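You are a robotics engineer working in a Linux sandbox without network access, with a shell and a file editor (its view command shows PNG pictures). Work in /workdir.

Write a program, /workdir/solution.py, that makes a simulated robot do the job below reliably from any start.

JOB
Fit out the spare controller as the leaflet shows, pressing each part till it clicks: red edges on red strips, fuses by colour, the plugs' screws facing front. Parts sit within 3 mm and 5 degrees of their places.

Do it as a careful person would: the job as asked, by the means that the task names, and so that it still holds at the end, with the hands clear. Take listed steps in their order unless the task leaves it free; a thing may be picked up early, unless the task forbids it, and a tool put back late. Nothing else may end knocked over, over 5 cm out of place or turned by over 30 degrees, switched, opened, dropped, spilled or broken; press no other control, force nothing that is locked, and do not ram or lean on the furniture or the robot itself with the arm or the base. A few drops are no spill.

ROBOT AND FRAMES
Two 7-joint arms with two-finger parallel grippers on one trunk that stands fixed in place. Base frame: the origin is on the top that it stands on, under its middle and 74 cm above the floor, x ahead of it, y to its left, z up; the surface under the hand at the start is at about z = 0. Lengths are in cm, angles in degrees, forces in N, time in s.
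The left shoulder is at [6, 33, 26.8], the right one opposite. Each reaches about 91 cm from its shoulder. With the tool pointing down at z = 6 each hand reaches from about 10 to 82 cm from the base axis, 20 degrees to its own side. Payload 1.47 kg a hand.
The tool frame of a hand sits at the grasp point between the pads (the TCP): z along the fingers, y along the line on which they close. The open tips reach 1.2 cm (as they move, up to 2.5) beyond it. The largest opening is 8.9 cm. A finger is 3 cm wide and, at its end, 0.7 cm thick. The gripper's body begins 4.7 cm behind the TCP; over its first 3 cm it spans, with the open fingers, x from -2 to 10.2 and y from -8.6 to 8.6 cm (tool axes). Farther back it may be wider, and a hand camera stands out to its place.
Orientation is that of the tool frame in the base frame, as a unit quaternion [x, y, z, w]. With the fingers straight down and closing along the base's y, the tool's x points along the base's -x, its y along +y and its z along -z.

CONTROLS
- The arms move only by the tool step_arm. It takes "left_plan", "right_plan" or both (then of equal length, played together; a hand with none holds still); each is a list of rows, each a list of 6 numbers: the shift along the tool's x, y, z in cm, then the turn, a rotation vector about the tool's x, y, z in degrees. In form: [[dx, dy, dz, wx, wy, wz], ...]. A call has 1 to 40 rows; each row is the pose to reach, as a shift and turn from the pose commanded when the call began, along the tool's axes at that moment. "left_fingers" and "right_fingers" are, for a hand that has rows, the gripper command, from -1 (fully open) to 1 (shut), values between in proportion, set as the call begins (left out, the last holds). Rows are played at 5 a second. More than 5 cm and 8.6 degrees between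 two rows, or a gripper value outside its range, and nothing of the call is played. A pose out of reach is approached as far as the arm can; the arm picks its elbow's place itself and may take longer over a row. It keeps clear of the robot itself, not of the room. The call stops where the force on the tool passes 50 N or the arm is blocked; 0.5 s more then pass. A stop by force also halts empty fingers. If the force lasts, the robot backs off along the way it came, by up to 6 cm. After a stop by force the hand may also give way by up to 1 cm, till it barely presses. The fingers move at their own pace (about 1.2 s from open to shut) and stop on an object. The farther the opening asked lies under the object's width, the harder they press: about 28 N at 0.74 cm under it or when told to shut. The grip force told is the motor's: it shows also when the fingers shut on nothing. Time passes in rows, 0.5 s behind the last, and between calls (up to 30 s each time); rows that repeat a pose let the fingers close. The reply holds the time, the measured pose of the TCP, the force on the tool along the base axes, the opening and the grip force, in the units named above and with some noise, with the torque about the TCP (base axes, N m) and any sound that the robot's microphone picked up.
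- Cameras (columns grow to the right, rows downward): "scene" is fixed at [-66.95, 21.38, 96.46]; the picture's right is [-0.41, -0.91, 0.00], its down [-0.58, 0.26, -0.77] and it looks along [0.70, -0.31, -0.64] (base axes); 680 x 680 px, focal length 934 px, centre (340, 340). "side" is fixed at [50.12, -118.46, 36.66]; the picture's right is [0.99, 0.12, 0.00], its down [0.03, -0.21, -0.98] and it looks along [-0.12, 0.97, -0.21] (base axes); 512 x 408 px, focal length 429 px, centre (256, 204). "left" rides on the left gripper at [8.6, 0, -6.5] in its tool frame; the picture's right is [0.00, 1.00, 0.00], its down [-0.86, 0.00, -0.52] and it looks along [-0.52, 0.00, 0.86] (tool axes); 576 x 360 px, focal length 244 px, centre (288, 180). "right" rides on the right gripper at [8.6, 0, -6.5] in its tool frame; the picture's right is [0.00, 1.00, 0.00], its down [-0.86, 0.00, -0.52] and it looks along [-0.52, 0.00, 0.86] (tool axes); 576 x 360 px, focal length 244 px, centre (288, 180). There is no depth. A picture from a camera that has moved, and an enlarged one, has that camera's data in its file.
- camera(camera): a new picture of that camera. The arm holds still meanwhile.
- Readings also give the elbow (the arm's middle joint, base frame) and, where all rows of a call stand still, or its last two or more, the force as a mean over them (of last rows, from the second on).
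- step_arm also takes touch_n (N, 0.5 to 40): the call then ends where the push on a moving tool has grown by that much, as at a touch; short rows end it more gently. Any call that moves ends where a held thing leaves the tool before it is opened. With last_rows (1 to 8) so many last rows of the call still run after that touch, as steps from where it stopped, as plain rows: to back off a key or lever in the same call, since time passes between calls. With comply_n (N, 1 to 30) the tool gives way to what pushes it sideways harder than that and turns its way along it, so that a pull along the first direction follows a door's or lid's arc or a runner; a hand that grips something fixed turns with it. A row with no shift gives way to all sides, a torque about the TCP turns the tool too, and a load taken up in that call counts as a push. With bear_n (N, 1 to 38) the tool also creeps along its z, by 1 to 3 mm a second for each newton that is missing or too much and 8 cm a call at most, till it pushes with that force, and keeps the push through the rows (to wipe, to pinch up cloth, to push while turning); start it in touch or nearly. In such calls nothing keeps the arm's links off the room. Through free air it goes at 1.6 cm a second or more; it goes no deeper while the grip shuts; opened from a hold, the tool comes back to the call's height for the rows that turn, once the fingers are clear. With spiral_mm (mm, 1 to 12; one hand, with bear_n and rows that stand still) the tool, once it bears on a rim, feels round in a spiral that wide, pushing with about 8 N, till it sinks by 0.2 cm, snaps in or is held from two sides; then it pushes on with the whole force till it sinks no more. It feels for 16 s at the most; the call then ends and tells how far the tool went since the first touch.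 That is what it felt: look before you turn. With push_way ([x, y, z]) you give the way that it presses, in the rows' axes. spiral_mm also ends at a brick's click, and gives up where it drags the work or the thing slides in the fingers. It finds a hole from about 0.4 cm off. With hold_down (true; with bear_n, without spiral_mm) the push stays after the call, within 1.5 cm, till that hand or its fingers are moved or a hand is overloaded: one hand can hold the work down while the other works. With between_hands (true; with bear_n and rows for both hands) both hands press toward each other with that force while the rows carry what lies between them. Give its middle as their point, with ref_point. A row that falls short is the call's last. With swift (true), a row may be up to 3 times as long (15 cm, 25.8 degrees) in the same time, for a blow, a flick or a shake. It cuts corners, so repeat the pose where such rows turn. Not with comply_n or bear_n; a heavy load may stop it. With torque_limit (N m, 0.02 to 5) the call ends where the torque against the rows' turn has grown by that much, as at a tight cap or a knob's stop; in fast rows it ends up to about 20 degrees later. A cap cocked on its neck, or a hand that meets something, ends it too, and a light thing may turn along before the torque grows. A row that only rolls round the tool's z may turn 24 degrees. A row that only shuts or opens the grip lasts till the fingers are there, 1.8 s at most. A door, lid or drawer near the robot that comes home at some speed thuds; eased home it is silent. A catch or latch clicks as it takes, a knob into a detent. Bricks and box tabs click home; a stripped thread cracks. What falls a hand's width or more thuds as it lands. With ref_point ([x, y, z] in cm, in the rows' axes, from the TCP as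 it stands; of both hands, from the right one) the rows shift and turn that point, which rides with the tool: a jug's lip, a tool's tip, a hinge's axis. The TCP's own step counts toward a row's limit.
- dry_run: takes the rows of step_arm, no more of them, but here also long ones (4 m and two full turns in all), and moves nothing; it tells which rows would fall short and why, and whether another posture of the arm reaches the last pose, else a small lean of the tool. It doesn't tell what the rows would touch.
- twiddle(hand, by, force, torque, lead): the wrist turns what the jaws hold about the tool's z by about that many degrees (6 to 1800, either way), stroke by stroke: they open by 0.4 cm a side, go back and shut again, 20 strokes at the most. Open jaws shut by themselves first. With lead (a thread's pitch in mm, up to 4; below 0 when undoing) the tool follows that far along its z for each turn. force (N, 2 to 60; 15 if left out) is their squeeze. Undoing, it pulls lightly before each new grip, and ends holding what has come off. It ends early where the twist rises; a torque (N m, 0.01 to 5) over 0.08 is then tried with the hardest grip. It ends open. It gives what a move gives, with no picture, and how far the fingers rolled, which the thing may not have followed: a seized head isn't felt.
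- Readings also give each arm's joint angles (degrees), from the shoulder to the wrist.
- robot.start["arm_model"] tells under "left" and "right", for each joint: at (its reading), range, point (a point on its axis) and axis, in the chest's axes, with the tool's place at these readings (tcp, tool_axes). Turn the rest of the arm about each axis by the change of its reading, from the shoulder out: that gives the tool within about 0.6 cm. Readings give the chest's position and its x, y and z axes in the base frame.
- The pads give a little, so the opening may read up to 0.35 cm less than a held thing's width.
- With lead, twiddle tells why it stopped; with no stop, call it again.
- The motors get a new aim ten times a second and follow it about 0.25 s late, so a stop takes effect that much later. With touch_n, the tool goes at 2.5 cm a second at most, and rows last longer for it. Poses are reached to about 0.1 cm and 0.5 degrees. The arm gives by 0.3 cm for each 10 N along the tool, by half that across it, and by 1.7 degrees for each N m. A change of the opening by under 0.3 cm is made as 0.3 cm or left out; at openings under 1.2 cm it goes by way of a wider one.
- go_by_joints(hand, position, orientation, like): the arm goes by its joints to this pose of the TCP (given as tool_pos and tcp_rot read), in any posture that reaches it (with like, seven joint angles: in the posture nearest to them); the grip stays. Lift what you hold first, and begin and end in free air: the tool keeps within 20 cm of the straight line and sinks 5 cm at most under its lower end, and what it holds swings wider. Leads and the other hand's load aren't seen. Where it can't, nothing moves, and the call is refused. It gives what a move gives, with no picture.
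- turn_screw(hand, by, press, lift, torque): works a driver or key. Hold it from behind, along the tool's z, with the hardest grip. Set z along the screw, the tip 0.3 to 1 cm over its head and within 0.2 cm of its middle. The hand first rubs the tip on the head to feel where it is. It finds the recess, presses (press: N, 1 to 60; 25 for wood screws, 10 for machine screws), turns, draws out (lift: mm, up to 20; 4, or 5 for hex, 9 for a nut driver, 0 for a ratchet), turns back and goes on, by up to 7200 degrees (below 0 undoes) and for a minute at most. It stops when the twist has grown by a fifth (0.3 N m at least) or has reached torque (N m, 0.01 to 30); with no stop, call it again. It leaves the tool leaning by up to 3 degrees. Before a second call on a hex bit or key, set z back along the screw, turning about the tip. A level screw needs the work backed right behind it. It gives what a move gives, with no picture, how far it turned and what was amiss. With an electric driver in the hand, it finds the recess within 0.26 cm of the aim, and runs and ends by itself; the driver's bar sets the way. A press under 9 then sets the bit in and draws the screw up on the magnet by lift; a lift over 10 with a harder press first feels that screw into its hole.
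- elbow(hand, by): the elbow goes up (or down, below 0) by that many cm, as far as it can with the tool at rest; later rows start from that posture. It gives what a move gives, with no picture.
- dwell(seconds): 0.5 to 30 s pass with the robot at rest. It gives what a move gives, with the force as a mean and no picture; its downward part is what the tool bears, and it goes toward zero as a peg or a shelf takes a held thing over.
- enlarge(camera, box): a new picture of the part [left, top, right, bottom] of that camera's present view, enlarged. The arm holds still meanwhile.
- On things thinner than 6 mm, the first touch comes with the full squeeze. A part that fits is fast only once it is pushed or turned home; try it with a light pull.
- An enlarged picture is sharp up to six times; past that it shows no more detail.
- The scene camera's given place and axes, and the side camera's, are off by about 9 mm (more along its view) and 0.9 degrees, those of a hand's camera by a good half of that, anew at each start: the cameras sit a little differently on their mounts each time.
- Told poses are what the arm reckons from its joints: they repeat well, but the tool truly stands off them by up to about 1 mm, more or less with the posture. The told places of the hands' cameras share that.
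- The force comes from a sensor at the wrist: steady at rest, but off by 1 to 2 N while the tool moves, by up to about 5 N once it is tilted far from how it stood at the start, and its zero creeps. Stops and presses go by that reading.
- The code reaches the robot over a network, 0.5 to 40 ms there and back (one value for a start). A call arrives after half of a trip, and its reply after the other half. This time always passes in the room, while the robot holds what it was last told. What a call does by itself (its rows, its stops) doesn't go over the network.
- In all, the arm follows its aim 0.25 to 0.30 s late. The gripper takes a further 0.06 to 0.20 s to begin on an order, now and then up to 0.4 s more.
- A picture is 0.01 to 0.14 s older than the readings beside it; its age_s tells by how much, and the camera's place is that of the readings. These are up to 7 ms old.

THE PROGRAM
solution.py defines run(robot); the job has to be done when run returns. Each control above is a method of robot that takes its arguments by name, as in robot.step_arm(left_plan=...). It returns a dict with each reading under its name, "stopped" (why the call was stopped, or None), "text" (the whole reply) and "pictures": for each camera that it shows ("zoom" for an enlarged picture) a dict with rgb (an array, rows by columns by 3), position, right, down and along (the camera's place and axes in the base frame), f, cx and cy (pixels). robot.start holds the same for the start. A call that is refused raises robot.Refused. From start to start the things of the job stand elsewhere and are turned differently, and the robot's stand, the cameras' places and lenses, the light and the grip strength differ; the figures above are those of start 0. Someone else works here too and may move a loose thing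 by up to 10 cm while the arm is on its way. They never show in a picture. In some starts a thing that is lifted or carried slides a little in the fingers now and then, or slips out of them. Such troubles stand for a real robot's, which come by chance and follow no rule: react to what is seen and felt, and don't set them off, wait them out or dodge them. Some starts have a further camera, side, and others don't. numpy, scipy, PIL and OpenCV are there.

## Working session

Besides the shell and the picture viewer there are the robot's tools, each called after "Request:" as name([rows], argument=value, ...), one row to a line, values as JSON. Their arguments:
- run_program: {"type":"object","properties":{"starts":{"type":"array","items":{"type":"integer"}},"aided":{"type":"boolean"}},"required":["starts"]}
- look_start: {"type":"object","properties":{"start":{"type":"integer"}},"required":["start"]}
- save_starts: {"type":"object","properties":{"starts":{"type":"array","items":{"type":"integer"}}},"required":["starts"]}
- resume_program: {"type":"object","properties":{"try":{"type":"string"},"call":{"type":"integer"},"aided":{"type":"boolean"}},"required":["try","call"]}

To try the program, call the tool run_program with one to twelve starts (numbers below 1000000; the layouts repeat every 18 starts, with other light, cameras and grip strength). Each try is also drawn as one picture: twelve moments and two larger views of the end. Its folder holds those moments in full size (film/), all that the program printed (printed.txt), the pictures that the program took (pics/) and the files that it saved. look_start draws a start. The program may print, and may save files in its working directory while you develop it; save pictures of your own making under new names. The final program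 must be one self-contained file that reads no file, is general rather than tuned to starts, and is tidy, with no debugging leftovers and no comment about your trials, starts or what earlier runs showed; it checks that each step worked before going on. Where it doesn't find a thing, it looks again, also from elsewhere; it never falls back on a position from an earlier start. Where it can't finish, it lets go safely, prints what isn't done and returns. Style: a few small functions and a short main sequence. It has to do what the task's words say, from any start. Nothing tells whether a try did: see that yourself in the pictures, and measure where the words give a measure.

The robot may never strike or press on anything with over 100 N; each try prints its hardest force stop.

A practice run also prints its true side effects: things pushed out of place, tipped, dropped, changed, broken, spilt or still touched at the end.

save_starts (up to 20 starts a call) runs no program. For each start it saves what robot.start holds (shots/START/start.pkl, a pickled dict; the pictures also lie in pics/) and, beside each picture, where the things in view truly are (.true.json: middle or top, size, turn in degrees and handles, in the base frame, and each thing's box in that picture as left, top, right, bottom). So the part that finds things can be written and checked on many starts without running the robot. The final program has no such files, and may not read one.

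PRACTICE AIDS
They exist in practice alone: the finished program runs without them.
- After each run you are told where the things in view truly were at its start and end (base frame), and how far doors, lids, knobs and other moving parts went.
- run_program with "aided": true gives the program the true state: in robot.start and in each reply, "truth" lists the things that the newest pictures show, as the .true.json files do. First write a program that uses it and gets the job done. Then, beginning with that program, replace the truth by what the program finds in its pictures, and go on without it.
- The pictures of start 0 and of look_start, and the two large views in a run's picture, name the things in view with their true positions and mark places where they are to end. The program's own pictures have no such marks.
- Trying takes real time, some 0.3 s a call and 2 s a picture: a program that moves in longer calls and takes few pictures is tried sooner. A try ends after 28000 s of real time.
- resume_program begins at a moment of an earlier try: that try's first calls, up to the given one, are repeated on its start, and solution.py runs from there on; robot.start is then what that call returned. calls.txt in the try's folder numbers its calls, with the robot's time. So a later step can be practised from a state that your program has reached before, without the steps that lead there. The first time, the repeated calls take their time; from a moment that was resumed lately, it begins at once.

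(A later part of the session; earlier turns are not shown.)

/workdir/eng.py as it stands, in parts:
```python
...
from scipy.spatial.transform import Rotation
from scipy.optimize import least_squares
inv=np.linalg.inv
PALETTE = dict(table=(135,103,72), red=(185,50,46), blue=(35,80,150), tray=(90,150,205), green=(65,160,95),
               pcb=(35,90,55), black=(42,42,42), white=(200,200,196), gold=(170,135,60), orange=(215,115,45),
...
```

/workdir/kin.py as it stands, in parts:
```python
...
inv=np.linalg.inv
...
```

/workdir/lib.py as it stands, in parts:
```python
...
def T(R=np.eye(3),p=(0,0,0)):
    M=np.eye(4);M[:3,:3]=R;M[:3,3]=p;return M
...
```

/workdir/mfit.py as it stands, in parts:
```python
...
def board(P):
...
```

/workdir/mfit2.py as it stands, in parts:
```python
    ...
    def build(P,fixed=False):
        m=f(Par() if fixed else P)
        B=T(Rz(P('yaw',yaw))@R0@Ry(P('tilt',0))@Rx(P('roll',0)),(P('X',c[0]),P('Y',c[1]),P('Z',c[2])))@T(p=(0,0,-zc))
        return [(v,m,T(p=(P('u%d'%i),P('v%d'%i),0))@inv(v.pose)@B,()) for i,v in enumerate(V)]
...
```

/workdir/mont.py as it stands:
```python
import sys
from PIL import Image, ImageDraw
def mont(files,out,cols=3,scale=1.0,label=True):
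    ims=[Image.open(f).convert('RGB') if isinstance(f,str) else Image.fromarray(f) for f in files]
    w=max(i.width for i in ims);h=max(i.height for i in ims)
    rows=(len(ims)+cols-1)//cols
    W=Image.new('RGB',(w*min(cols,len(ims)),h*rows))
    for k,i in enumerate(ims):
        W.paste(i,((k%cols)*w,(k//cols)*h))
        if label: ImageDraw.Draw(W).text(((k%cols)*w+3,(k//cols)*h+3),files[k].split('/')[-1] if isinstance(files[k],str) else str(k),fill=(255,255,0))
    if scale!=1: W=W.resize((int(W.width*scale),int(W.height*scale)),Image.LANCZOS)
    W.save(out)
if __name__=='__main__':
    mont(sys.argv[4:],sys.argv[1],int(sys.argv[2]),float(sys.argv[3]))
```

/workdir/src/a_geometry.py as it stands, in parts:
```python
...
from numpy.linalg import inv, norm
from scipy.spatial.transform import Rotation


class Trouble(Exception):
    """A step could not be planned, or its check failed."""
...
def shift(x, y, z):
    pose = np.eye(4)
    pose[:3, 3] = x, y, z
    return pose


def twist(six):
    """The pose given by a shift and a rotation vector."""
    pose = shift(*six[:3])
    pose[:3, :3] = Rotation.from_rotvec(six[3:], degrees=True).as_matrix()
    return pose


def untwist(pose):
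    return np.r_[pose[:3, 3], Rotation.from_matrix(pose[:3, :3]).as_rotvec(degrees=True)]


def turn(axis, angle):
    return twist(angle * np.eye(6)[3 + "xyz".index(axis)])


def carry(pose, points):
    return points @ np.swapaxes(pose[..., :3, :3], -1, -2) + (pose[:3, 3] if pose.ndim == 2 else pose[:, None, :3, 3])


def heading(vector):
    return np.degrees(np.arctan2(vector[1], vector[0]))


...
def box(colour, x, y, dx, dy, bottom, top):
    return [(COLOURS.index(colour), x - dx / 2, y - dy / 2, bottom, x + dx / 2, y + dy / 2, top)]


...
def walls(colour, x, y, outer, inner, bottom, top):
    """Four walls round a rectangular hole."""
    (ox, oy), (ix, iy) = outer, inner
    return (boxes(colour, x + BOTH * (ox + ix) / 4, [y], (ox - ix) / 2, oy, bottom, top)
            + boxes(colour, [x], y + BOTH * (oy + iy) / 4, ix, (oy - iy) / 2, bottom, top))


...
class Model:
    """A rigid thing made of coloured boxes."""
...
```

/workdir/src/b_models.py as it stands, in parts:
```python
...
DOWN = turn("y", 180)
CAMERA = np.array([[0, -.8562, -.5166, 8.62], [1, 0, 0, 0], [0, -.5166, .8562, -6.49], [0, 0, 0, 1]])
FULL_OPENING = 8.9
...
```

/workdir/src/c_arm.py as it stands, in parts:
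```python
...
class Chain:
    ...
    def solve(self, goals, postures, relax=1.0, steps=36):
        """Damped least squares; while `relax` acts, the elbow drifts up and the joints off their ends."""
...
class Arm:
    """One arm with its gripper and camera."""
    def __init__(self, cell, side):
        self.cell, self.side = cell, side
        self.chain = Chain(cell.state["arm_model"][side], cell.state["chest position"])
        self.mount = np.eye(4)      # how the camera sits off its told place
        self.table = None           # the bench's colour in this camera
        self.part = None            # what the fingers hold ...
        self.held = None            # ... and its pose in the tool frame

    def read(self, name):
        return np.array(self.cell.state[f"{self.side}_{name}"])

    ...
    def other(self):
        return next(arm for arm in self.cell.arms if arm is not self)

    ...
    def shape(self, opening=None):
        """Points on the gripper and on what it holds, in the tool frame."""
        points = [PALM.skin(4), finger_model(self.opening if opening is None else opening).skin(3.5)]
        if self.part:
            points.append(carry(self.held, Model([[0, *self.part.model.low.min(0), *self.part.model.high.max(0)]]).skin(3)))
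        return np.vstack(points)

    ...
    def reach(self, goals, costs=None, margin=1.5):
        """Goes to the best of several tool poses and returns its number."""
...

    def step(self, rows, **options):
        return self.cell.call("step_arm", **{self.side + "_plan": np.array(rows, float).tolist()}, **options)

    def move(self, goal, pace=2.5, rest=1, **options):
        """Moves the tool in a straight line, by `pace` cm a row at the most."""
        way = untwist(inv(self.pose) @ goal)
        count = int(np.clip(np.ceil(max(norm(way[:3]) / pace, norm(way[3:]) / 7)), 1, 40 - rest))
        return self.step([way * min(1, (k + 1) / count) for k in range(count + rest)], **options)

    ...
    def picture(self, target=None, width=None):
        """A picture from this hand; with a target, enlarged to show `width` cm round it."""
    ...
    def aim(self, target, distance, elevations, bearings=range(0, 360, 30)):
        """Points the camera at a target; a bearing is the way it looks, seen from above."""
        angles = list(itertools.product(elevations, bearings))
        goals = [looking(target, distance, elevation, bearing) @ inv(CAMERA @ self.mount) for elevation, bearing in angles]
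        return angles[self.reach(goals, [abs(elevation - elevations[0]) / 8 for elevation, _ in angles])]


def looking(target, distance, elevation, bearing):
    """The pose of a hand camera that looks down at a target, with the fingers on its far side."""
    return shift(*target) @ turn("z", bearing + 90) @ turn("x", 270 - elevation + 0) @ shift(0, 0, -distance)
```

View /workdir/v/a.png

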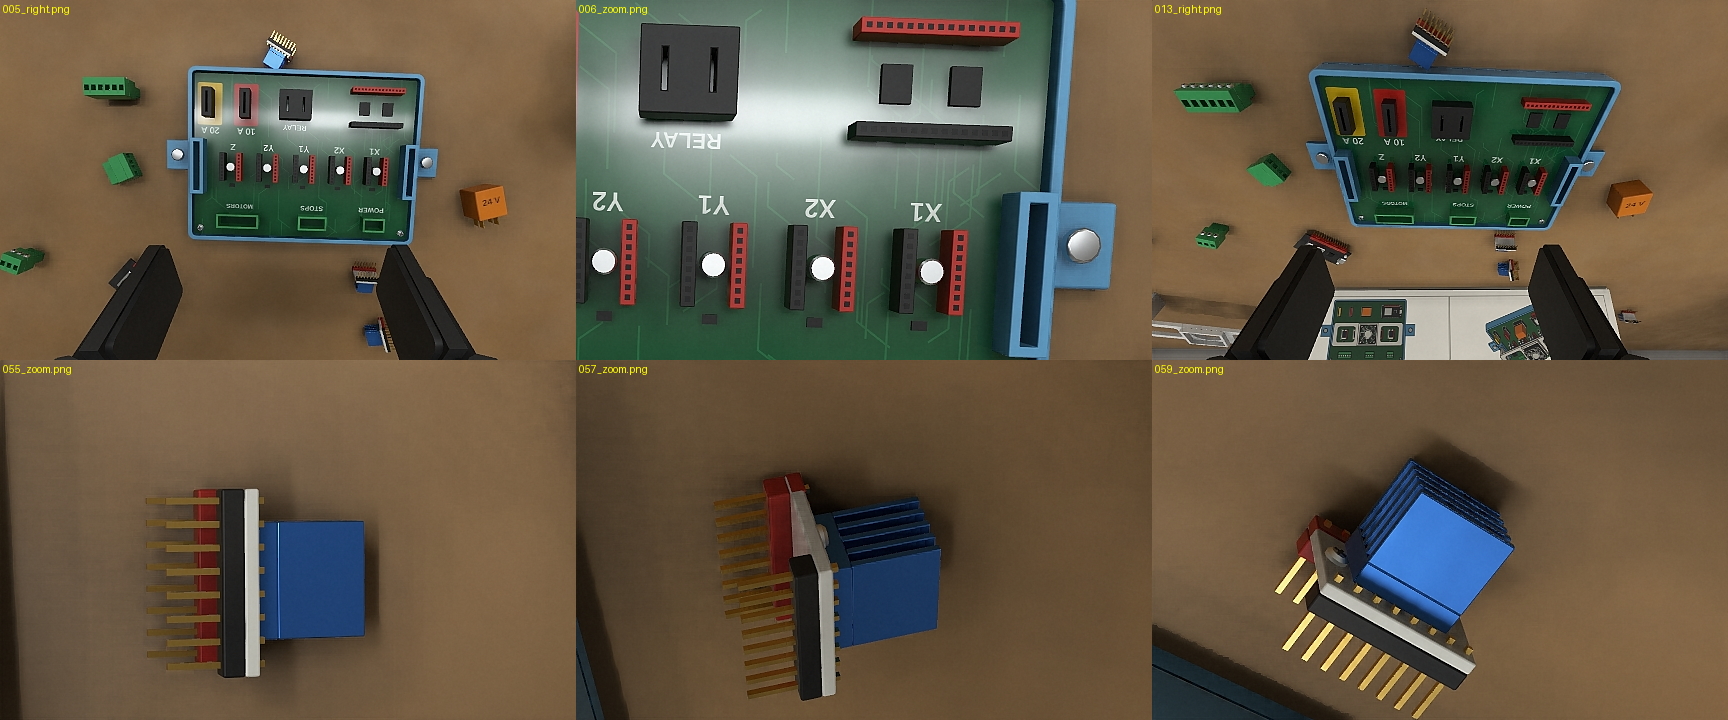

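```bash
cd /workdir; 
python3 - <<'E'
import re
s=open('src/c_arm.py').read()
s=s.replace('turn("x", 270 - elevation + 0)','turn("x", 90 + elevation)')
open('src/c_arm.py','w').write(s)
s=open('src/b_models.py').read()
s=s.replace('[0, -.8562, -.5166, 8.62], [1, 0, 0, 0], [0, -.5166, .8562, -6.49]','[0, -.8562, -.5166, 8.6], [1, 0, 0, 0], [0, -.5166, .8562, -6.5]')
open('src/b_models.py','w').write(s)
E
cat > src/d_vision.py <<'E'
# ---------------------------------------------------------------- fitting models to pictures

def tone(rgb):
    """Brightness and two hues, on a log scale so that shade changes little but the first."""
    r, g, b = np.moveaxis(np.log(np.asarray(rgb, np.float32) + 12), -1, 0)
    return np.stack([(r + g + b) / 6, (r - b) * .7, g - (r + b) / 2], -1)


class View:
    """A picture from a hand's camera."""

    def __init__(self, picture, arm):
        self.arm, self.tool = arm, arm.pose
        self.rgb, self.f = picture["rgb"], picture["f"]
        self.centre = np.array([picture["cx"], picture["cy"]]) - .5
        self.size = np.array(self.rgb.shape[1::-1])
        self.tone = tone(cv2.GaussianBlur(self.rgb.astype(np.float32), (0, 0), .7))
        self.told = shift(*picture["position"])
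        self.told[:3, :3] = Rotation.from_matrix(np.transpose([picture[k] for k in ("right", "down", "along")])).as_matrix()

    @property
    def pose(self):
        return self.told @ self.arm.mount

    def pixels(self, points):
        """Where points given in the camera's frame show."""
        return points[..., :2] / np.maximum(points[..., 2:], .1) * self.f + self.centre

    def project(self, points):
        return self.pixels(carry(inv(self.pose), np.asarray(points, float)))

    def rays(self, pixels):
        return np.c_[(pixels - self.centre) / self.f, np.ones(len(pixels))]

    def ground(self, pixels, height=0):
        """The points at a height that pixels show."""
        rays, origin = self.rays(pixels) @ self.pose[:3, :3].T, self.pose[:3, 3]
        return origin + rays * (height - origin[2]) / np.minimum(rays[:, 2:], -.05)

    def sample(self, pixels):
        return cv2.remap(self.tone, pixels.astype(np.float32), None, cv2.INTER_LINEAR, borderMode=cv2.BORDER_REPLICATE)


def cast(scene, rays):
    """Depth, colour and normal of what rays meet in a scene of (model, pose in the camera's frame)."""
    depth, colour, normal = np.full(len(rays), 1e3), np.zeros(len(rays), int), np.zeros((len(rays), 3))
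    every = np.arange(len(rays))
    for model, pose in scene:
        origin, slopes = inv(pose)[:3, 3], (1 / (rays @ pose[:3, :3] + 1e-9)).astype(np.float32).T[:, :, None]
        low, high = ((side - origin).astype(np.float32).T[:, None] * slopes for side in (model.low, model.high))
        entries = np.minimum(low, high)
        entry = entries.max(0)
        entry[(entry > np.maximum(low, high).min(0)) | (entry < 0)] = 2e3
        first = entry.argmin(1)
        hit = entry[every, first] < depth
        depth[hit], colour[hit] = entry[every, first][hit], model.colour[first[hit]]
        normal[hit] = pose[:3, :3].T[entries[:, every, first].argmax(0)[hit]]
    return depth, colour, normal


def shaded(view, colour, normal):
    """The tone expected of faces with these colours and normals."""
    light = np.where(colour > 0, .55 + .45 * abs(normal @ view.told[2, :3]), .8)
    return tone(np.array(list(PALETTE.values()), float)[colour] * light[:, None])


def outline(view, model, pose, others, spacing):
    """Visible points on a model's edges, with their pixels, the edges' normals and the expected contrast."""
    step = spacing * norm(carry(pose, model.middle)) / view.f
    points, axes = [], []
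    for low, size in zip(model.low, model.high - model.low):
        for axis, (a, b) in itertools.product(range(3), itertools.product((0, 1), repeat=2)):
            count = int(size[axis] / step + .6)
            along = np.outer((np.arange(count) + .5) / max(count, 1), np.eye(3)[axis])
            points.append(low + (np.roll([0, a, b], axis) + along) * size)
            axes += [axis] * count
    points = np.vstack(points)
    seen = carry(pose, points)
    pixels = view.pixels(seen)
    across = (view.pixels(seen + .01 * pose[:3, :3].T[axes]) - pixels)[:, ::-1] * [1, -1]
    inside = (seen[:, 2] > 1) & (pixels > 4).all(1) & (pixels < view.size - 5).all(1)
    points, seen, pixels, across = points[inside], seen[inside], pixels[inside], across[inside]
    across /= norm(across, axis=1)[:, None] + 1e-9
    one, two = (cast([(model, pose), *others], view.rays(pixels + side * .25 * across)) for side in BOTH)
    differ = one[1] != two[1]
    visible = abs(np.minimum(one[0], two[0]) - seen[:, 2]) < .04 + seen[:, 2] / view.f
    visible &= differ | (abs((one[2] * two[2]).sum(1)) < .9)
    contrast = (shaded(view, *two[1:]) - shaded(view, *one[1:])) * differ[:, None]
    return points[visible], pixels[visible], across[visible], contrast[visible]


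def snap(view, pixels, across, contrast, radius):
    """The picture's edges next to the expected ones, and how distinct they are."""
    steps = np.arange(-radius - 1, radius + 1.1, .5)
    lines = pixels[:, None] + steps[:, None] * across[:, None]
    profile = sum(view.sample(lines + side * across[:, None, ::-1] * [1, -1]) for side in (-1.5, 0, 1.5)) / 3
    slope, steps, strength = profile[:, 2:] - profile[:, :-2], steps[2:-2], norm(contrast, axis=1)[:, None]
    slope = np.where(strength > .15, (slope * contrast[:, None]).sum(2) / (strength + 1e-9), norm(slope, axis=2))
    peaks = slope[:, 1:-1] * (slope[:, 1:-1] >= slope[:, 2:]) * (slope[:, 1:-1] > slope[:, :-2])
    best, every = (peaks * np.exp(-(steps / radius) ** 2)).argmax(1), np.arange(len(pixels))
    a, b, c = (slope[every, best + k] for k in range(3))
    offset = steps[best] + .25 * np.clip((a - c) / (a - 2 * b + c - 1e-9), -1, 1)
    return pixels + offset[:, None] * across, np.clip(b / .08, 0, 1) * (peaks[every, best] > .015)


def fit(sights, spread, radii=(12, 6, 3, 3), spacing=7):
    """Finds the values for which models best meet the edges in pictures.

    sights(values) lists (view, model, its pose in the camera's frame, other such models and poses).
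    The values are expected near zero, within `spread`. Also returns each sight's share of edges met.
    """
    values, prior = np.zeros(len(spread)), np.diag(1 / np.square(spread))
    for radius in radii:
        edges = []
        for view, model, pose, others in sights(values):
            points, pixels, across, contrast = outline(view, model, pose, others, spacing)
            found, weight = snap(view, pixels, across, contrast, radius) if len(points) else (pixels, np.zeros(0))
            edges.append((points, across, found, weight))

        def misses(at):
            return np.concatenate([((view.pixels(carry(pose, points)) - found) * across).sum(1)
                                   for (view, _, pose, _), (points, across, found, _) in zip(sights(at), edges)])

        miss, weight = misses(values), np.concatenate([edge[3] for edge in edges])
        slopes = np.transpose([(misses(values + 1e-4 * unit) - miss) / 1e-4 for unit in np.eye(len(values))])
        change = np.zeros(len(values))
        for _ in range(8):
            trust = weight / (1 + ((miss + slopes @ change) / (radius / 4)) ** 2) / (2 * radius)
            change = -np.linalg.solve(slopes.T @ (slopes * trust[:, None]) + prior, slopes.T @ (trust * miss) + prior @ values)
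        values = values + change
    met = np.split(weight * (abs(miss + slopes @ change) < 1.3), np.cumsum([len(edge[0]) for edge in edges])[:-1])
    return values, np.array([share.sum() / (len(share) + 5) for share in met])
E
cat > src/e_cell.py <<'E'
class Cell:
    """The robot and what it knows of the bench."""

    def __init__(self, robot):
        self.robot, self.start, self.state = robot, robot.start, dict(robot.start)
        self.arms = [Arm(self, side) for side in ("left", "right")]
        self.board = None
        self.walls = [(Model(box("table", 0, 0, 400, 400, -10, 0)), np.eye(4))]

    def call(self, name, **arguments):
        reply = getattr(self.robot, name)(**arguments)
        self.state.update(reply)
        return reply

    def obstacles(self):
        return self.walls
E
cat > build.py <<'E'
import sys,glob,re
# python3 build.py [final] [extra files]
args=sys.argv[1:]
final='final' in args
extra=[a for a in args if a!='final']
files=sorted(glob.glob('/workdir/src/*.py'))+extra
text='\n\n\n'.join(open(f).read().strip('\n') for f in files)+'\n'
if final:
    text=''.join(l for l in text.splitlines(True) if not l.rstrip().endswith('# dev'))
else:
    text=text.replace('from scipy.spatial.transform import Rotation\n','from scipy.spatial.transform import Rotation\nimport sys; sys.path.insert(0,"/workdir"); import dev\n',1)
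open('/workdir/solution.py','w').write(text)
compile(text,'solution.py','exec')
print(len(text.splitlines()),'lines')
E
cat > dev.py <<'E'
import pickle,numpy as np,time,os
from PIL import Image
np.set_printoptions(precision=3,suppress=True,linewidth=200)
_f=None
views=[]
def P(*a):
    global _f
    if _f is None: _f=open('dbg.txt','a')
    print(*a,file=_f,flush=True)
def keep(v,tag,**k):
    views.append(dict(tag=tag,rgb=v.rgb,f=v.f,centre=v.centre,told=v.told,tool=v.tool,side=v.arm.side,mount=v.arm.mount.copy(),opening=v.arm.opening,
                      joints={a.side:a.joints for a in v.arm.cell.arms},truth=v.arm.cell.state.get('truth'),**k))
    return v
def save(name='views.pkl',**k): pickle.dump(dict(views=views,**k),open(name,'wb'))
def img(name,rgb): Image.fromarray(np.asarray(rgb,np.uint8)).save(name)
E
mkdir -p exp; cat > exp/survey.py <<'E'
def run(robot):
    cell = Cell(robot)
    for arm in cell.arms:
        arm.move(shift(0, 0, max(0, 40 - arm.pose[2, 3])) @ arm.pose, pace=4)
    cell.walls.append((Model(box("white", 125, 0, 200, 300, 0, 27)), np.eye(4)))
    L, R = cell.arms
    for arm, spots in ((R, [(28, -30)]), (L, [(26, 14), (30, -8), (22, 28)]), (R, [(42, -42), (50, -25), (25, -45)])):
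        for x, y in spots:
            t = cell.state['time']
            try:
                a = arm.aim((x, y, 0), 50, (90, 80, 70))
                dev.keep(arm.picture(), 'survey')
                dev.P(arm.side, x, y, a, arm.joints, cell.state['time'] - t)
            except Trouble as e:
                dev.P(arm.side, x, y, e)
    dev.save()
E
python3 build.py exp/survey.py
```

```text
581 lines
```

Request:
run_program(starts=[0], aided=true)

```text
start 0: the program ran to its end; ended at 22 s after 21 calls; force stops 0; side effects: none; picture: runs/008_start0/film.png
truly, at the start (base frame, cm): stepper driver middle [27.2, -33.1, 0.7], turned 84.0 degrees; stepper driver middle [43.8, -23.6, 0.7], turned 151.0 degrees; stepper driver middle [22.8, -1.5, 0.7], turned 107.0 degrees; stepper driver middle [20.5, -27.1, 0.7], turned -97.0 degrees; stepper driver middle [20.3, 20.1, 0.7], turned 130.0 degrees; processor board middle [37.1, -7.0, 0.7], turned 48.0 degrees; relay middle [10.3, 2.7, 0.9], turned 160.0 degrees; red fuse middle [53.1, -37.1, 1.4], turned -74.0 degrees; yellow fuse middle [52.0, -33.2, 1.4], turned -74.0 degrees; small terminal plug middle [44.6, -29.8, 0.7], turned 1.0 degrees; medium terminal plug middle [43.1, -13.9, 1.1], turned -44.0 degrees; large terminal plug middle [47.9, -26.6, 1.1], turned -54.0 degrees; fan bridge middle [72.6, -30.2, 2.2], turned -107.0 degrees; fan middle [41.0, -37.4, 0.8], turned -138.0 degrees; controller leaflet middle [56.4, -1.9, 13.3], turned -54.0 degrees; fuse holder middle [52.5, -35.1, 0.6], turned -74.0 degrees
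truly, at the end (base frame, cm): stepper driver middle [27.2, -33.1, 0.7], turned 84.0 degrees; stepper driver middle [43.8, -23.6, 0.7], turned 151.0 degrees; stepper driver middle [22.8, -1.5, 0.7], turned 107.0 degrees; stepper driver middle [20.5, -27.1, 0.7], turned -97.0 degrees; stepper driver middle [20.3, 20.1, 0.7], turned 130.0 degrees; processor board middle [37.1, -7.0, 0.7], turned 48.0 degrees; relay middle [10.3, 2.7, 0.9], turned 160.0 degrees; red fuse middle [53.1, -37.1, 1.4], turned -74.0 degrees; yellow fuse middle [52.0, -33.2, 1.4], turned -74.0 degrees; small terminal plug middle [44.6, -29.8, 0.7], turned 1.0 degrees; medium terminal plug middle [43.1, -13.9, 1.1], turned -44.0 degrees; large terminal plug middle [47.9, -26.6, 1.1], turned -54.0 degrees; fan bridge middle [72.6, -30.2, 2.2], turned -107.0 degrees; fan middle [41.0, -37.4, 0.8], turned -138.0 degrees
```

```bash
cd /workdir; cat runs/008_start0/dbg.txt; cat runs/008_start0/calls.txt | cut -c1-200 | head -30; python3 mont.py v/a.png 3 1.0 $(ls runs/008_start0/pics/*.png | grep -v 000_)
```

```text
right 28 -30 (90, 60) [ 24.4 -21.6   5.6 110.5 -15.3 117.3 145.1] 3.7
left 26 14 (90, 0) [  30.7   -9.6   -4.1   99.2   14.5  117.7 -149.6] 1.8000000000000007
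left 30 -8 (90, 30) [  35.8    6.8    4.1   84.5   29.1   99.3 -107.9] 1.799999999999999
left 22 28 (90, 30) [  10.4  -30.6  -11.1  116.5   10.7  119.9 -145.9] 5.200000000000001
right 42 -42 (90, 60) [  7.5  -4.4   0.9  95.7 -25.2 107.4 124.7] 2.1999999999999993
right 50 -25 (90, 90) [ 29.5   7.3   1.2  82.8 -27.6 105.2 117.3] 1.5
right 25 -45 (90, 30) [ -9.5 -24.2   3.9 113.  -18.  115.9 139.4] 3.3999999999999986
1 1.6 s step_arm
2 2.8 s step_arm
3 4.8 s go_by_joints
4 6.5 s go_by_joints
5 6.5 s camera
6 8.3 s go_by_joints
7 8.3 s camera
8 10.1 s go_by_joints
9 10.1 s camera
10 12.3 s go_by_joints
11 13.6 s go_by_joints
12 14.5 s go_by_joints
13 15.3 s go_by_joints
14 15.3 s camera
15 17.5 s go_by_joints
16 17.5 s camera
17 19.0 s go_by_joints
18 19.0 s camera
19 21.2 s go_by_joints
20 22.4 s go_by_joints
21 22.4 s camera
```

View /workdir/v/a.png

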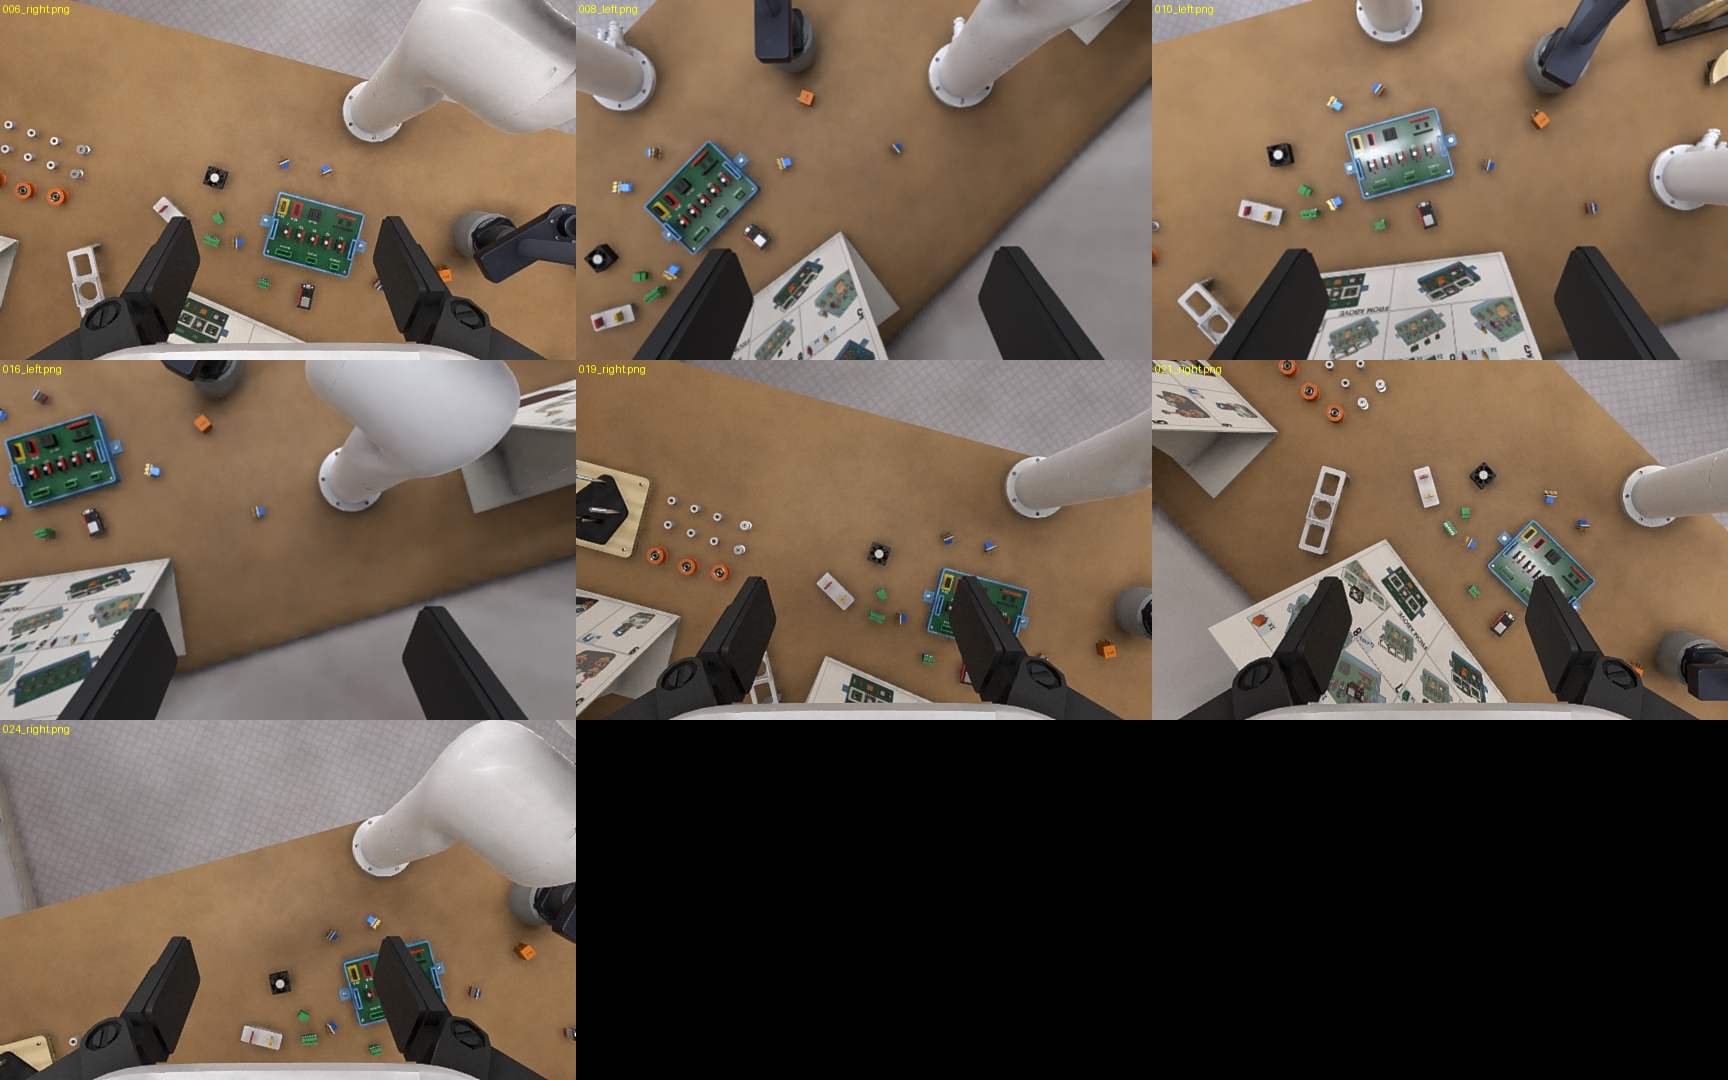

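```bash
cd /workdir; 
cat > off.py <<'E'
# offline helpers: load the built pieces and saved views
import glob,pickle,sys,types,numpy as np,cv2
sys.path.insert(0,'/workdir')
import dev
from mont import mont
exec('\n\n'.join(open(f).read() for f in sorted(glob.glob('/workdir/src/*.py'))),globals())
def load(path,start=None,tag=None):
    d=pickle.load(open(path if path.endswith('pkl') else path+'/views.pkl','rb'))
    s=int(path.split('start')[-1].split('/')[0])%18
    st=pickle.load(open(f'/workdir/shots/{s}/start.pkl','rb'))
    cell=Cell(types.SimpleNamespace(start=st))
    out=[]
    for r in d['views']:
        if tag and r['tag']!=tag: continue
        arm=cell.arms[r['side']=='right'];arm.mount=r['mount']
        cell.state[arm.side+'_tool_pos']=r['tool'][:3,3];cell.state[arm.side+'_tcp_rot']=Rotation.from_matrix(r['tool'][:3,:3]).as_quat()
        cell.state[arm.side+'_opening']=r['opening']
        for k,q in r['joints'].items(): cell.state[k+'_joint angles']=q
        t=r['told']
        v=View(dict(rgb=r['rgb'],f=r['f'],cx=r['centre'][0]+.5,cy=r['centre'][1]+.5,position=t[:3,3],right=t[:3,0],down=t[:3,1],along=t[:3,2]),arm)
        v.rec=r;out.append(v)
    return cell,out,d
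def draw(v,m,T,others=(),im=None,col=(255,0,255),sp=3,world=True):
    im=v.rgb.copy() if im is None else im
    if world: T=inv(v.pose)@T;others=[(a,inv(v.pose)@b) for a,b in others]
    for p in outline(v,m,T,others,sp)[1]: im[int(round(p[1])),int(round(p[0]))]=col
    return im
E
cat > t.py <<'E'
from off import *
cell,V,d=load('runs/008_start0')
ims=[]
pal=np.array(list(PALETTE.values()),float)
for v in V[:6]:
    t=v.tone
    m=(abs(t[...,1]-.39)<.2)&(abs(t[...,2]-.03)<.12)
    ref=np.median(t[m],0);print(v.arm.side,v.f,ref,tone(pal[0]))
    tt=t-ref+tone(pal[0])
    lab=norm((tt[:,:,None]-tone(pal))*[.6,1,1],axis=-1).argmin(-1)
    ims.append(pal[lab].astype(np.uint8))
mont(ims,'v/a.png',3)
E
python3 t.py
```

```text
right 243.5 [2.431 0.386 0.038] [2.361 0.392 0.034]
left 243.5 [2.365 0.337 0.025] [2.361 0.392 0.034]
left 243.5 [2.428 0.343 0.028] [2.361 0.392 0.034]
left 243.5 [2.337 0.341 0.024] [2.361 0.392 0.034]
right 243.5 [2.358 0.385 0.037] [2.361 0.392 0.034]
right 243.5 [2.377 0.375 0.033] [2.361 0.392 0.034]
```

View /workdir/v/a.png

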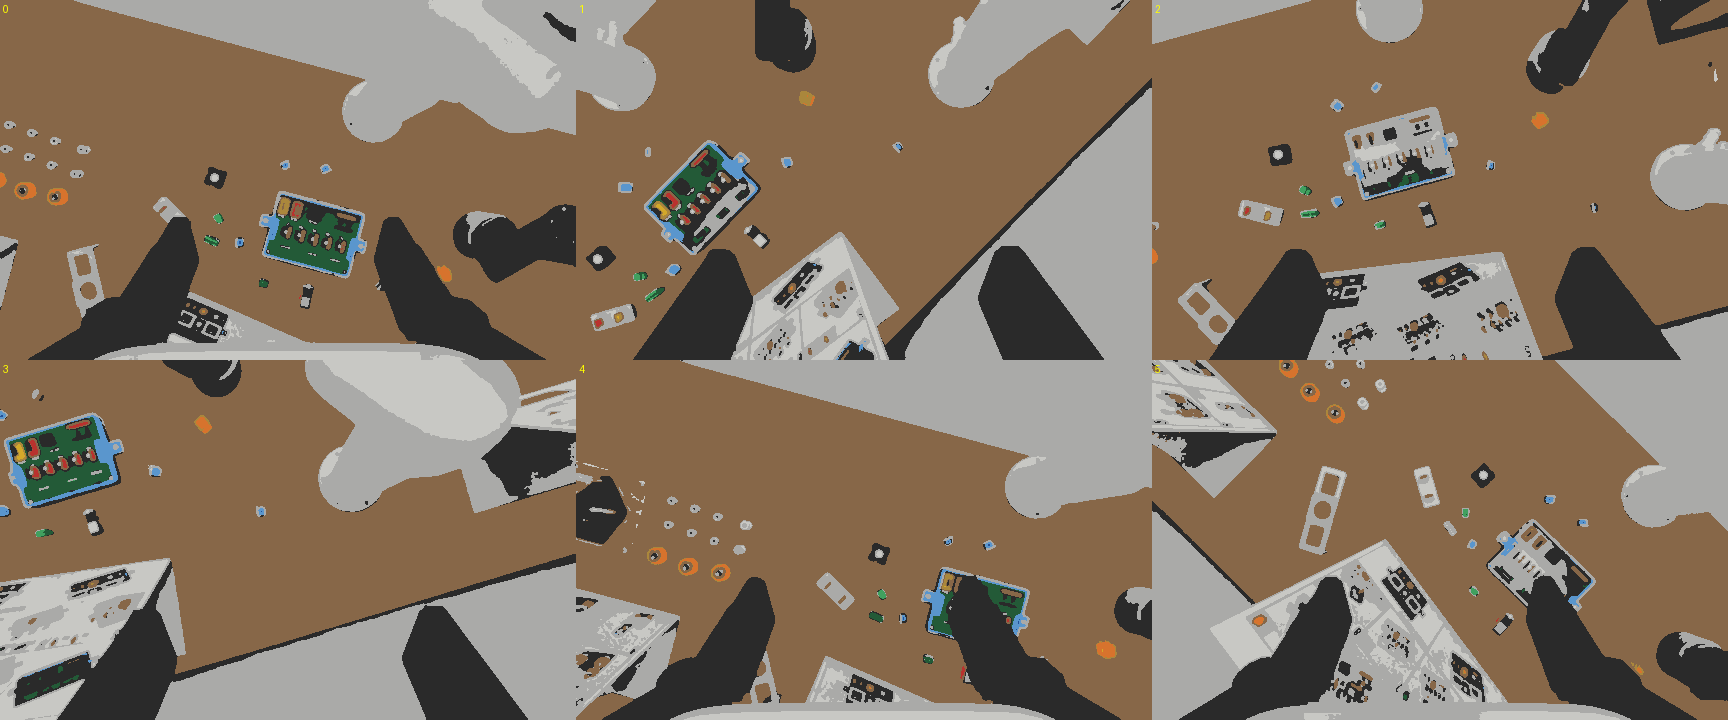

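```bash
cd /workdir; 
python3 - <<'E'
s=open('src/d_vision.py').read()
s=s.replace('''class View:
    """A picture from a hand's camera."""
''','''def colour_table():
    """How unlike (0 to 1) every RGB value is to each colour, allowing for shade and glare."""
    tones = tone(np.stack(np.meshgrid(*[np.arange(2, 256, 4)] * 3, indexing="ij"), -1))
    table = np.ones((len(PALETTE), 64, 64, 64), np.float32)
    for unlike, (name, rgb) in zip(table, PALETTE.items()):
        shades = (.55, .75, 1, 1.25) if name == "white" else (.3, .42, .55, .75, 1, 1.25)
        for shade, glare in itertools.product(shades, (0, 15) if name == "table" else (0, 15, 35, 65, 110)):
            miss = np.square((tones - tone(np.multiply(rgb, shade) + glare)) / np.float32([.2, .22, .17])).sum(-1)
            np.minimum(unlike, miss + glare / 250, out=unlike)
    return table


UNLIKE = colour_table()


class View:
    """A picture from a hand's camera, balanced so that the bench has its usual hue."""
''')
s=s.replace('''        self.tone = tone(cv2.GaussianBlur(self.rgb.astype(np.float32), (0, 0), .7))
''','''        smooth = cv2.GaussianBlur(self.rgb.astype(np.float32), (0, 0), .7)
        if arm.balance is None:
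            bench = (abs(tone(smooth) - tone(PALETTE["table"])) < [.5, .22, .13]).all(-1)
            arm.balance = PALETTE["table"] / np.median(smooth[bench], 0) if bench.any() else np.ones(3)
        self.tone = tone(smooth * arm.balance)
        self.levels = np.minimum(smooth * arm.balance / 4, 63).astype(np.uint8)
''')
s=s.replace('''    def sample(self, pixels):''','''    def unlike(self, colour):
        return UNLIKE[COLOURS.index(colour)][tuple(np.moveaxis(self.levels, -1, 0))]

    def likeness(self, pixels):
        """For each colour, how much more (up to 1) pixels look like it than like the bench."""
        levels = cv2.remap(self.levels, pixels.astype(np.float32), None, cv2.INTER_NEAREST)
        unlike = UNLIKE[:, levels[..., 0], levels[..., 1], levels[..., 2]]
        return (unlike[0] - unlike) * ((pixels >= 0) & (pixels < self.size - 1)).all(-1)

    def sample(self, pixels):''')
s+='''

def lattice(view, model, point, count, fineness):
    """A square of pixels round a point, `fineness` of them across the model, and the area (cm2) of each."""
    step = norm(model.size) / fineness
    offsets = np.stack(np.meshgrid(row(count, 1), row(count, 1)), -1)
    return view.project(point) + offsets * step * view.f / norm(point - view.pose[:3, 3]), step ** 2


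def resemblance(view, model, pose, others=()):
    """The area that has the colours of a model in this pose, less the area that is bare bench; and the whole area."""
    pixels, area = lattice(view, model, carry(pose, model.middle), 72, 64)
    rays, eye = view.rays(pixels.reshape(-1, 2)), inv(view.pose)
    depth, colour, _ = cast([(model, eye @ pose)], rays)
    shown = depth < cast([(other, eye @ place) for other, place in others], rays)[0]
    return view.likeness(pixels).reshape(len(COLOURS), -1)[colour[shown], shown].sum() * area, shown.sum() * area


def guesses(view, model, rests, spot, count=3):
    """The likeliest poses of a model that lies near a spot, in one of its ways to rest and turned any way."""
    found, eye = [], inv(view.pose)
    for rest in rests:
        middle = carry(shift(*spot[:2], 0) @ rest, model.middle)
        wide, narrow = (lattice(view, model, middle, size, 28)[0] for size in (55, 31))
        windows = np.lib.stride_tricks.sliding_window_view(view.likeness(wide), (25, 25), (1, 2))
        for angle in range(0, 360, 12):
            pose = shift(*spot[:2], 0) @ turn("z", angle) @ rest
            colour = cast([(model, eye @ pose)], view.rays(narrow.reshape(-1, 2)))[1].reshape(31, 31)
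            score = windows[(colour[colour > 0], *np.nonzero(colour))].sum(0)
            down, right = np.unravel_index(score.argmax(), score.shape)
            found.append((score.max(), shift(*view.ground(wide[None, down + 15, right + 15], middle[2])[0] - middle) @ pose))
    best = []
    for _, pose in sorted(found, key=lambda guess: -guess[0]):
        if len(best) < count and all(norm(untwist(inv(pose) @ other)[3:]) > 30 for other in best):
            best.append(pose)
    return best


def settle(views, model, pose, spread, others=(), radii=(14, 7, 3, 3)):
    """Fits a model's pose to pictures, within `spread` along and about the base's axes. Also returns the share of edges met."""
    pivot = shift(*carry(pose, model.middle))

    def moved(values):
        return pivot @ twist(values) @ inv(pivot) @ pose

    def sights(values):
        return [(view, model, inv(view.pose) @ moved(values), [(other, inv(view.pose) @ place) for other, place in others])
                for view in views]

    values, shares = fit(sights, spread, radii)
    return moved(values), shares.mean()
'''
open('src/d_vision.py','w').write(s)
s=open('src/c_arm.py').read()
s=s.replace("self.table = None           # the bench's colour in this camera","self.balance = None         # gains that take out the camera's colour cast")
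open('src/c_arm.py','w').write(s)
E
cat > t.py <<'E'
import time;t0=time.time()
from off import *
print(time.time()-t0)
cell,V,d=load('runs/008_start0')
ims=[]
for v in V[:6]:
    t0=time.time()
    mask=cv2.morphologyEx((v.unlike('table')>.7).astype(np.uint8),cv2.MORPH_OPEN,np.ones((2,2)))
    cool=(v.tone[...,1]<-.15)|(v.tone[...,2]>.25)
    cool=cv2.morphologyEx(cool.astype(np.uint8),cv2.MORPH_CLOSE,np.ones((9,9)))
    n,lab,st,cen=cv2.connectedComponentsWithStats(cool)
    k=1+st[1:,4].argmax();spot=v.ground(cen[k][None],1.3)[0]
    im=v.rgb.copy()
    for g in guesses(v,CONTROLLER,[np.eye(4)],spot,2):
        p,sh=settle([v],CONTROLLER,g,[1,1,.1,.3,.3,8],radii=(8,5,3,3))
        print(untwist(g),untwist(p),sh,resemblance(v,CONTROLLER,p),time.time()-t0)
    ims.append((v.unlike('table')*255).astype(np.uint8))
mont(ims,'v/a.png',3)
E
python3 t.py
```

```text
3.3050076961517334
[ 28.829 -18.348   0.      0.      0.    -48.   ] [ 29.022 -18.068  -0.009  -0.015  -0.002 -45.133] 0.71104676 (np.float64(136.57581157007215), np.float64(251.89870898437496)) 0.46743345260620117
[ 29.209 -17.688   0.      0.      0.    132.   ] [ 29.044 -18.126  -0.004  -0.003   0.012 134.772] 0.4599621 (np.float64(94.65949024240969), np.float64(251.66218437499998)) 0.6430008411407471
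[ 29.67  -18.768   0.      0.      0.    -48.   ] [ 29.61  -18.661   0.025  -0.057  -0.038 -44.964] 0.5256887 (np.float64(177.1293013121128), np.float64(359.8721931640625)) 0.449901819229126
[ 29.671 -18.114   0.      0.      0.    132.   ] [ 29.49  -18.491   0.015  -0.016   0.022 132.553] 0.3261942 (np.float64(115.7698818636298), np.float64(357.97999628906246)) 0.6255364418029785
[ 28.952 -17.658   0.      0.      0.    -48.   ] [ 29.133 -17.886   0.022  -0.022  -0.021 -44.946] 0.3942284 (np.float64(87.85159767565726), np.float64(246.22211835937497)) 0.47876524925231934
[ 28.952 -17.658   0.      0.      0.    132.   ] [ 29.157 -17.643   0.013  -0.003   0.011 131.294] 0.23857829 (np.float64(62.44865396398305), np.float64(245.39428222656247)) 0.6534876823425293
[ 29.947 -19.006   0.      0.      0.    -48.   ] [ 29.859 -19.237   0.028  -0.09   -0.051 -44.391] 0.5524896 (np.float64(258.68109257988925), np.float64(483.45630156249996)) 0.4826383590698242
[ 29.947 -19.006   0.      0.      0.    132.   ] [ 29.719 -19.309   0.017  -0.036   0.027 132.905] 0.35037225 (np.float64(157.6161654018402), np.float64(482.98325234374994)) 0.6591231822967529
[ 29.176 -18.379   0.      0.      0.    -48.   ] [ 29.234 -18.303  -0.003  -0.003  -0.011 -44.906] 0.4327485 (np.float64(63.05445233101844), np.float64(319.1899603515625)) 0.4650723934173584
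[ 29.176 -18.379   0.      0.      0.    132.   ] [ 29.259 -18.316   0.001   0.002   0.007 135.209] 0.34276184 (np.float64(52.964539000886674), np.float64(318.9534357421875)) 0.6515130996704102
[ 30.046 -18.031   0.      0.      0.    -48.   ] [ 29.805 -17.942   0.005  -0.008   0.021 -45.169] 0.5626241 (np.float64(97.35479384007452), np.float64(292.81746640625)) 0.46192169189453125
[ 30.046 -18.031   0.      0.      0.    132.   ] [ 29.819 -18.097   0.004   0.025  -0.013 134.295] 0.32981044 (np.float64(74.91740878891945), np.float64(289.97917109375)) 0.6119921207427979
```

```bash
cd /workdir; 
python3 - <<'E'
s=open('src/d_vision.py').read()
s=s.replace("offsets * step * view.f / norm(point - view.pose[:3, 3]), step ** 2","offsets * step * view.f / max(carry(inv(view.pose), point)[2], 1), step ** 2")
open('src/d_vision.py','w').write(s)
s=open('src/a_geometry.py').read()
s=s.replace("from scipy.spatial.transform import Rotation\n","from scipy.optimize import least_squares\nfrom scipy.spatial.transform import Rotation\n")
open('src/a_geometry.py','w').write(s)
E
cat > src/f_survey.py <<'E'
def spot_controller(view):
    """The controller's pose, if the picture shows it."""
    cool = (view.tone[..., 1] < -.15) | (view.tone[..., 2] > .25)
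    _, _, stats, middles = cv2.connectedComponentsWithStats(cv2.morphologyEx(np.uint8(cool), cv2.MORPH_CLOSE, np.ones((9, 9))))
    fits = [settle([view], CONTROLLER, guess, [1, 1, .1, .3, .3, 8], radii=(8, 5, 3, 3))
            for blob in 1 + np.argsort(-stats[1:, cv2.CC_STAT_AREA])[:2]
            for guess in guesses(view, CONTROLLER, [np.eye(4)], view.ground(middles[[blob]], PCB_TOP)[0], 2)]
    pose, share = max(fits, key=lambda result: result[1], default=(None, 0))
    return pose if share > .45 else None


def calibrate(cell):
    """Finds how the hands' cameras are mounted, and the controller's exact pose, from pictures all round it."""
    seen = []
    for arm in cell.arms:
        outward = heading(cell.board[:3, 3] - arm.chain.point[0])
        for elevations, bearings in (((50, 60), (-100, -80, -60)), ((80, 70), (-130, -110, -90, -70)), ((55, 65), (0, 20, -20)),
                                     ((80, 70), (130, 110, 90, 70)), ((50, 60), (100, 80, 60))):
            try:
                arm.aim(cell.board[:3, 3], 22, elevations, outward + np.array(bearings))
            except Trouble as trouble:
                dev.P('calib', arm.side, trouble)  # dev
                continue
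            view = arm.picture(cell.board[:3, 3], 20)
            dev.keep(view, 'calib')  # dev
            pose, share = settle([view], CONTROLLER, cell.board, [1, 1, 1, 2, 2, 2], radii=(16, 10, 5, 3, 3))
            dev.P('calib', arm.side, untwist(pose), share, cell.state['time'])  # dev
            if share > .45:
                seen.append((cell.arms.index(arm), view.told, inv(view.pose) @ pose))
    if min(sum(hand == k for hand, _, _ in seen) for k in (0, 1)) < 2:
        raise Trouble("the controller can't be seen well enough")

    def misses(values):
        *mounts, board = values.reshape(3, 6)
        errors = [untwist(inv(cell.board @ twist(board)) @ told @ twist(mounts[hand]) @ pose) for hand, told, pose in seen]
        return np.r_[np.ravel(errors / np.repeat([.05, .12], 3)), values / ([.3, .3, .4, .5, .5, .5] * 2 + [9, 9, .1, .2, .2, 9])]

    *mounts, board = least_squares(misses, np.zeros(18), loss="soft_l1", f_scale=2).x.reshape(3, 6)
    dev.P('resid', misses(np.r_[np.ravel(mounts), board])[:-18].reshape(-1, 6) * np.repeat([.05, .12], 3), mounts)  # dev
    cell.board = cell.board @ twist(board)
    dev.P('board', untwist(cell.board))  # dev
    for arm, mount in zip(cell.arms, mounts):
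        arm.mount = twist(mount)
E
cat > exp/base.py <<'E'
def truth(cell, name):
    return [t for t in cell.known if t['name'] == name]


def leaflet_from_truth(cell):
    t = truth(cell, 'controller leaflet')[0]
    foot = shift(*t['centre'][:2], 0) @ turn('z', t['yaw'])
    steps = sum((box('white', 0, (-9.65 + k * 2.4 + 12) / 2, 43, 12 + 9.65 - k * 2.4, 0, (k + 1) * 3.4) for k in range(8)), [])
    return [(Model(steps), foot), (Model(box('white', 0, 64, 400, 100, 0, 200)), shift(*t['centre'][:2], 0) @ turn('z', heading(cell.board[:3, 0])))]


def setup(robot):
    import pickle
    cell = Cell(robot)
    cell.known = robot.start['truth']
    if isinstance(cell.known, dict):
        cell.known = cell.known['things']
    for arm in cell.arms:
        arm.move(shift(0, 0, max(0, 40 - arm.pose[2, 3])) @ arm.pose, pace=4)
    cell.walls.append((Model(box("white", 135, 0, 200, 300, 0, 27)), np.eye(4)))
    L, R = cell.arms
    R.aim((28, -30, 0), 50, (90, 80, 70))
    cell.board = spot_controller(R.picture())
    L.aim((26, 14, 0), 50, (90, 80, 70))
    L.picture()
    cell.walls[1:] = leaflet_from_truth(cell)
    calibrate(cell)
    pickle.dump(dict(board=cell.board, walls=[(np.c_[m.colour, m.low, m.high], p) for m, p in cell.walls], known=cell.known, start={k: v for k, v in robot.start.items() if k != 'pictures'},
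                     arms=[(a.mount, a.balance) for a in cell.arms]), open('setup.pkl', 'wb'))
    return cell


def resume(robot, path):
    import pickle
    d = pickle.load(open(f'/workdir/runs/{path}/setup.pkl', 'rb'))
    st = dict(d['start']); st.update(robot.start)
    st['pictures'] = {k: dict(rgb=np.zeros((360, 576, 3)), f=243.5, cx=288, cy=180) for k in ('left', 'right')}
    robot.start = st
    cell = Cell(robot)
    cell.board, cell.known = d['board'], d['known']
    cell.walls = [(Model(m), p) for m, p in d['walls']]
    for a, (m, b) in zip(cell.arms, d['arms']):
        a.mount, a.balance = m, b
    return cell
E
cat > exp/e1.py <<'E'
def run(robot):
    cell = setup(robot)
    dev.save()
E
python3 - <<'E'
s=open('/workdir/src/f_survey.py').read()
s=s.replace("""        outward = heading""","""        arm.other.park()
        outward = heading""")
open('/workdir/src/f_survey.py','w').write(s)
s=open('/workdir/src/c_arm.py').read()
s=s.replace('''    def step(self, rows''','''    def park(self):
        """Goes out of the other hand's way, high up and near its own base."""
        base = self.chain.point[0] * [1, 1, 0]
        outward = np.sign(base[1])
        spots = [shift(*base) @ turn("z", outward * angle) @ shift(22, 0, 38) for angle in (-10, 15, 40)]
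        if min(norm((spot - self.pose)[:3, 3]) for spot in spots) > 2:
            self.reach([spot @ DOWN @ turn("z", roll) for spot in spots for roll in (0, 90, -90)], np.repeat([.6, .3, 0], 3), 6)

    def step(self, rows''')
open('/workdir/src/c_arm.py','w').write(s)
E
python3 build.py exp/base.py exp/e1.py
```

```text
749 lines
```

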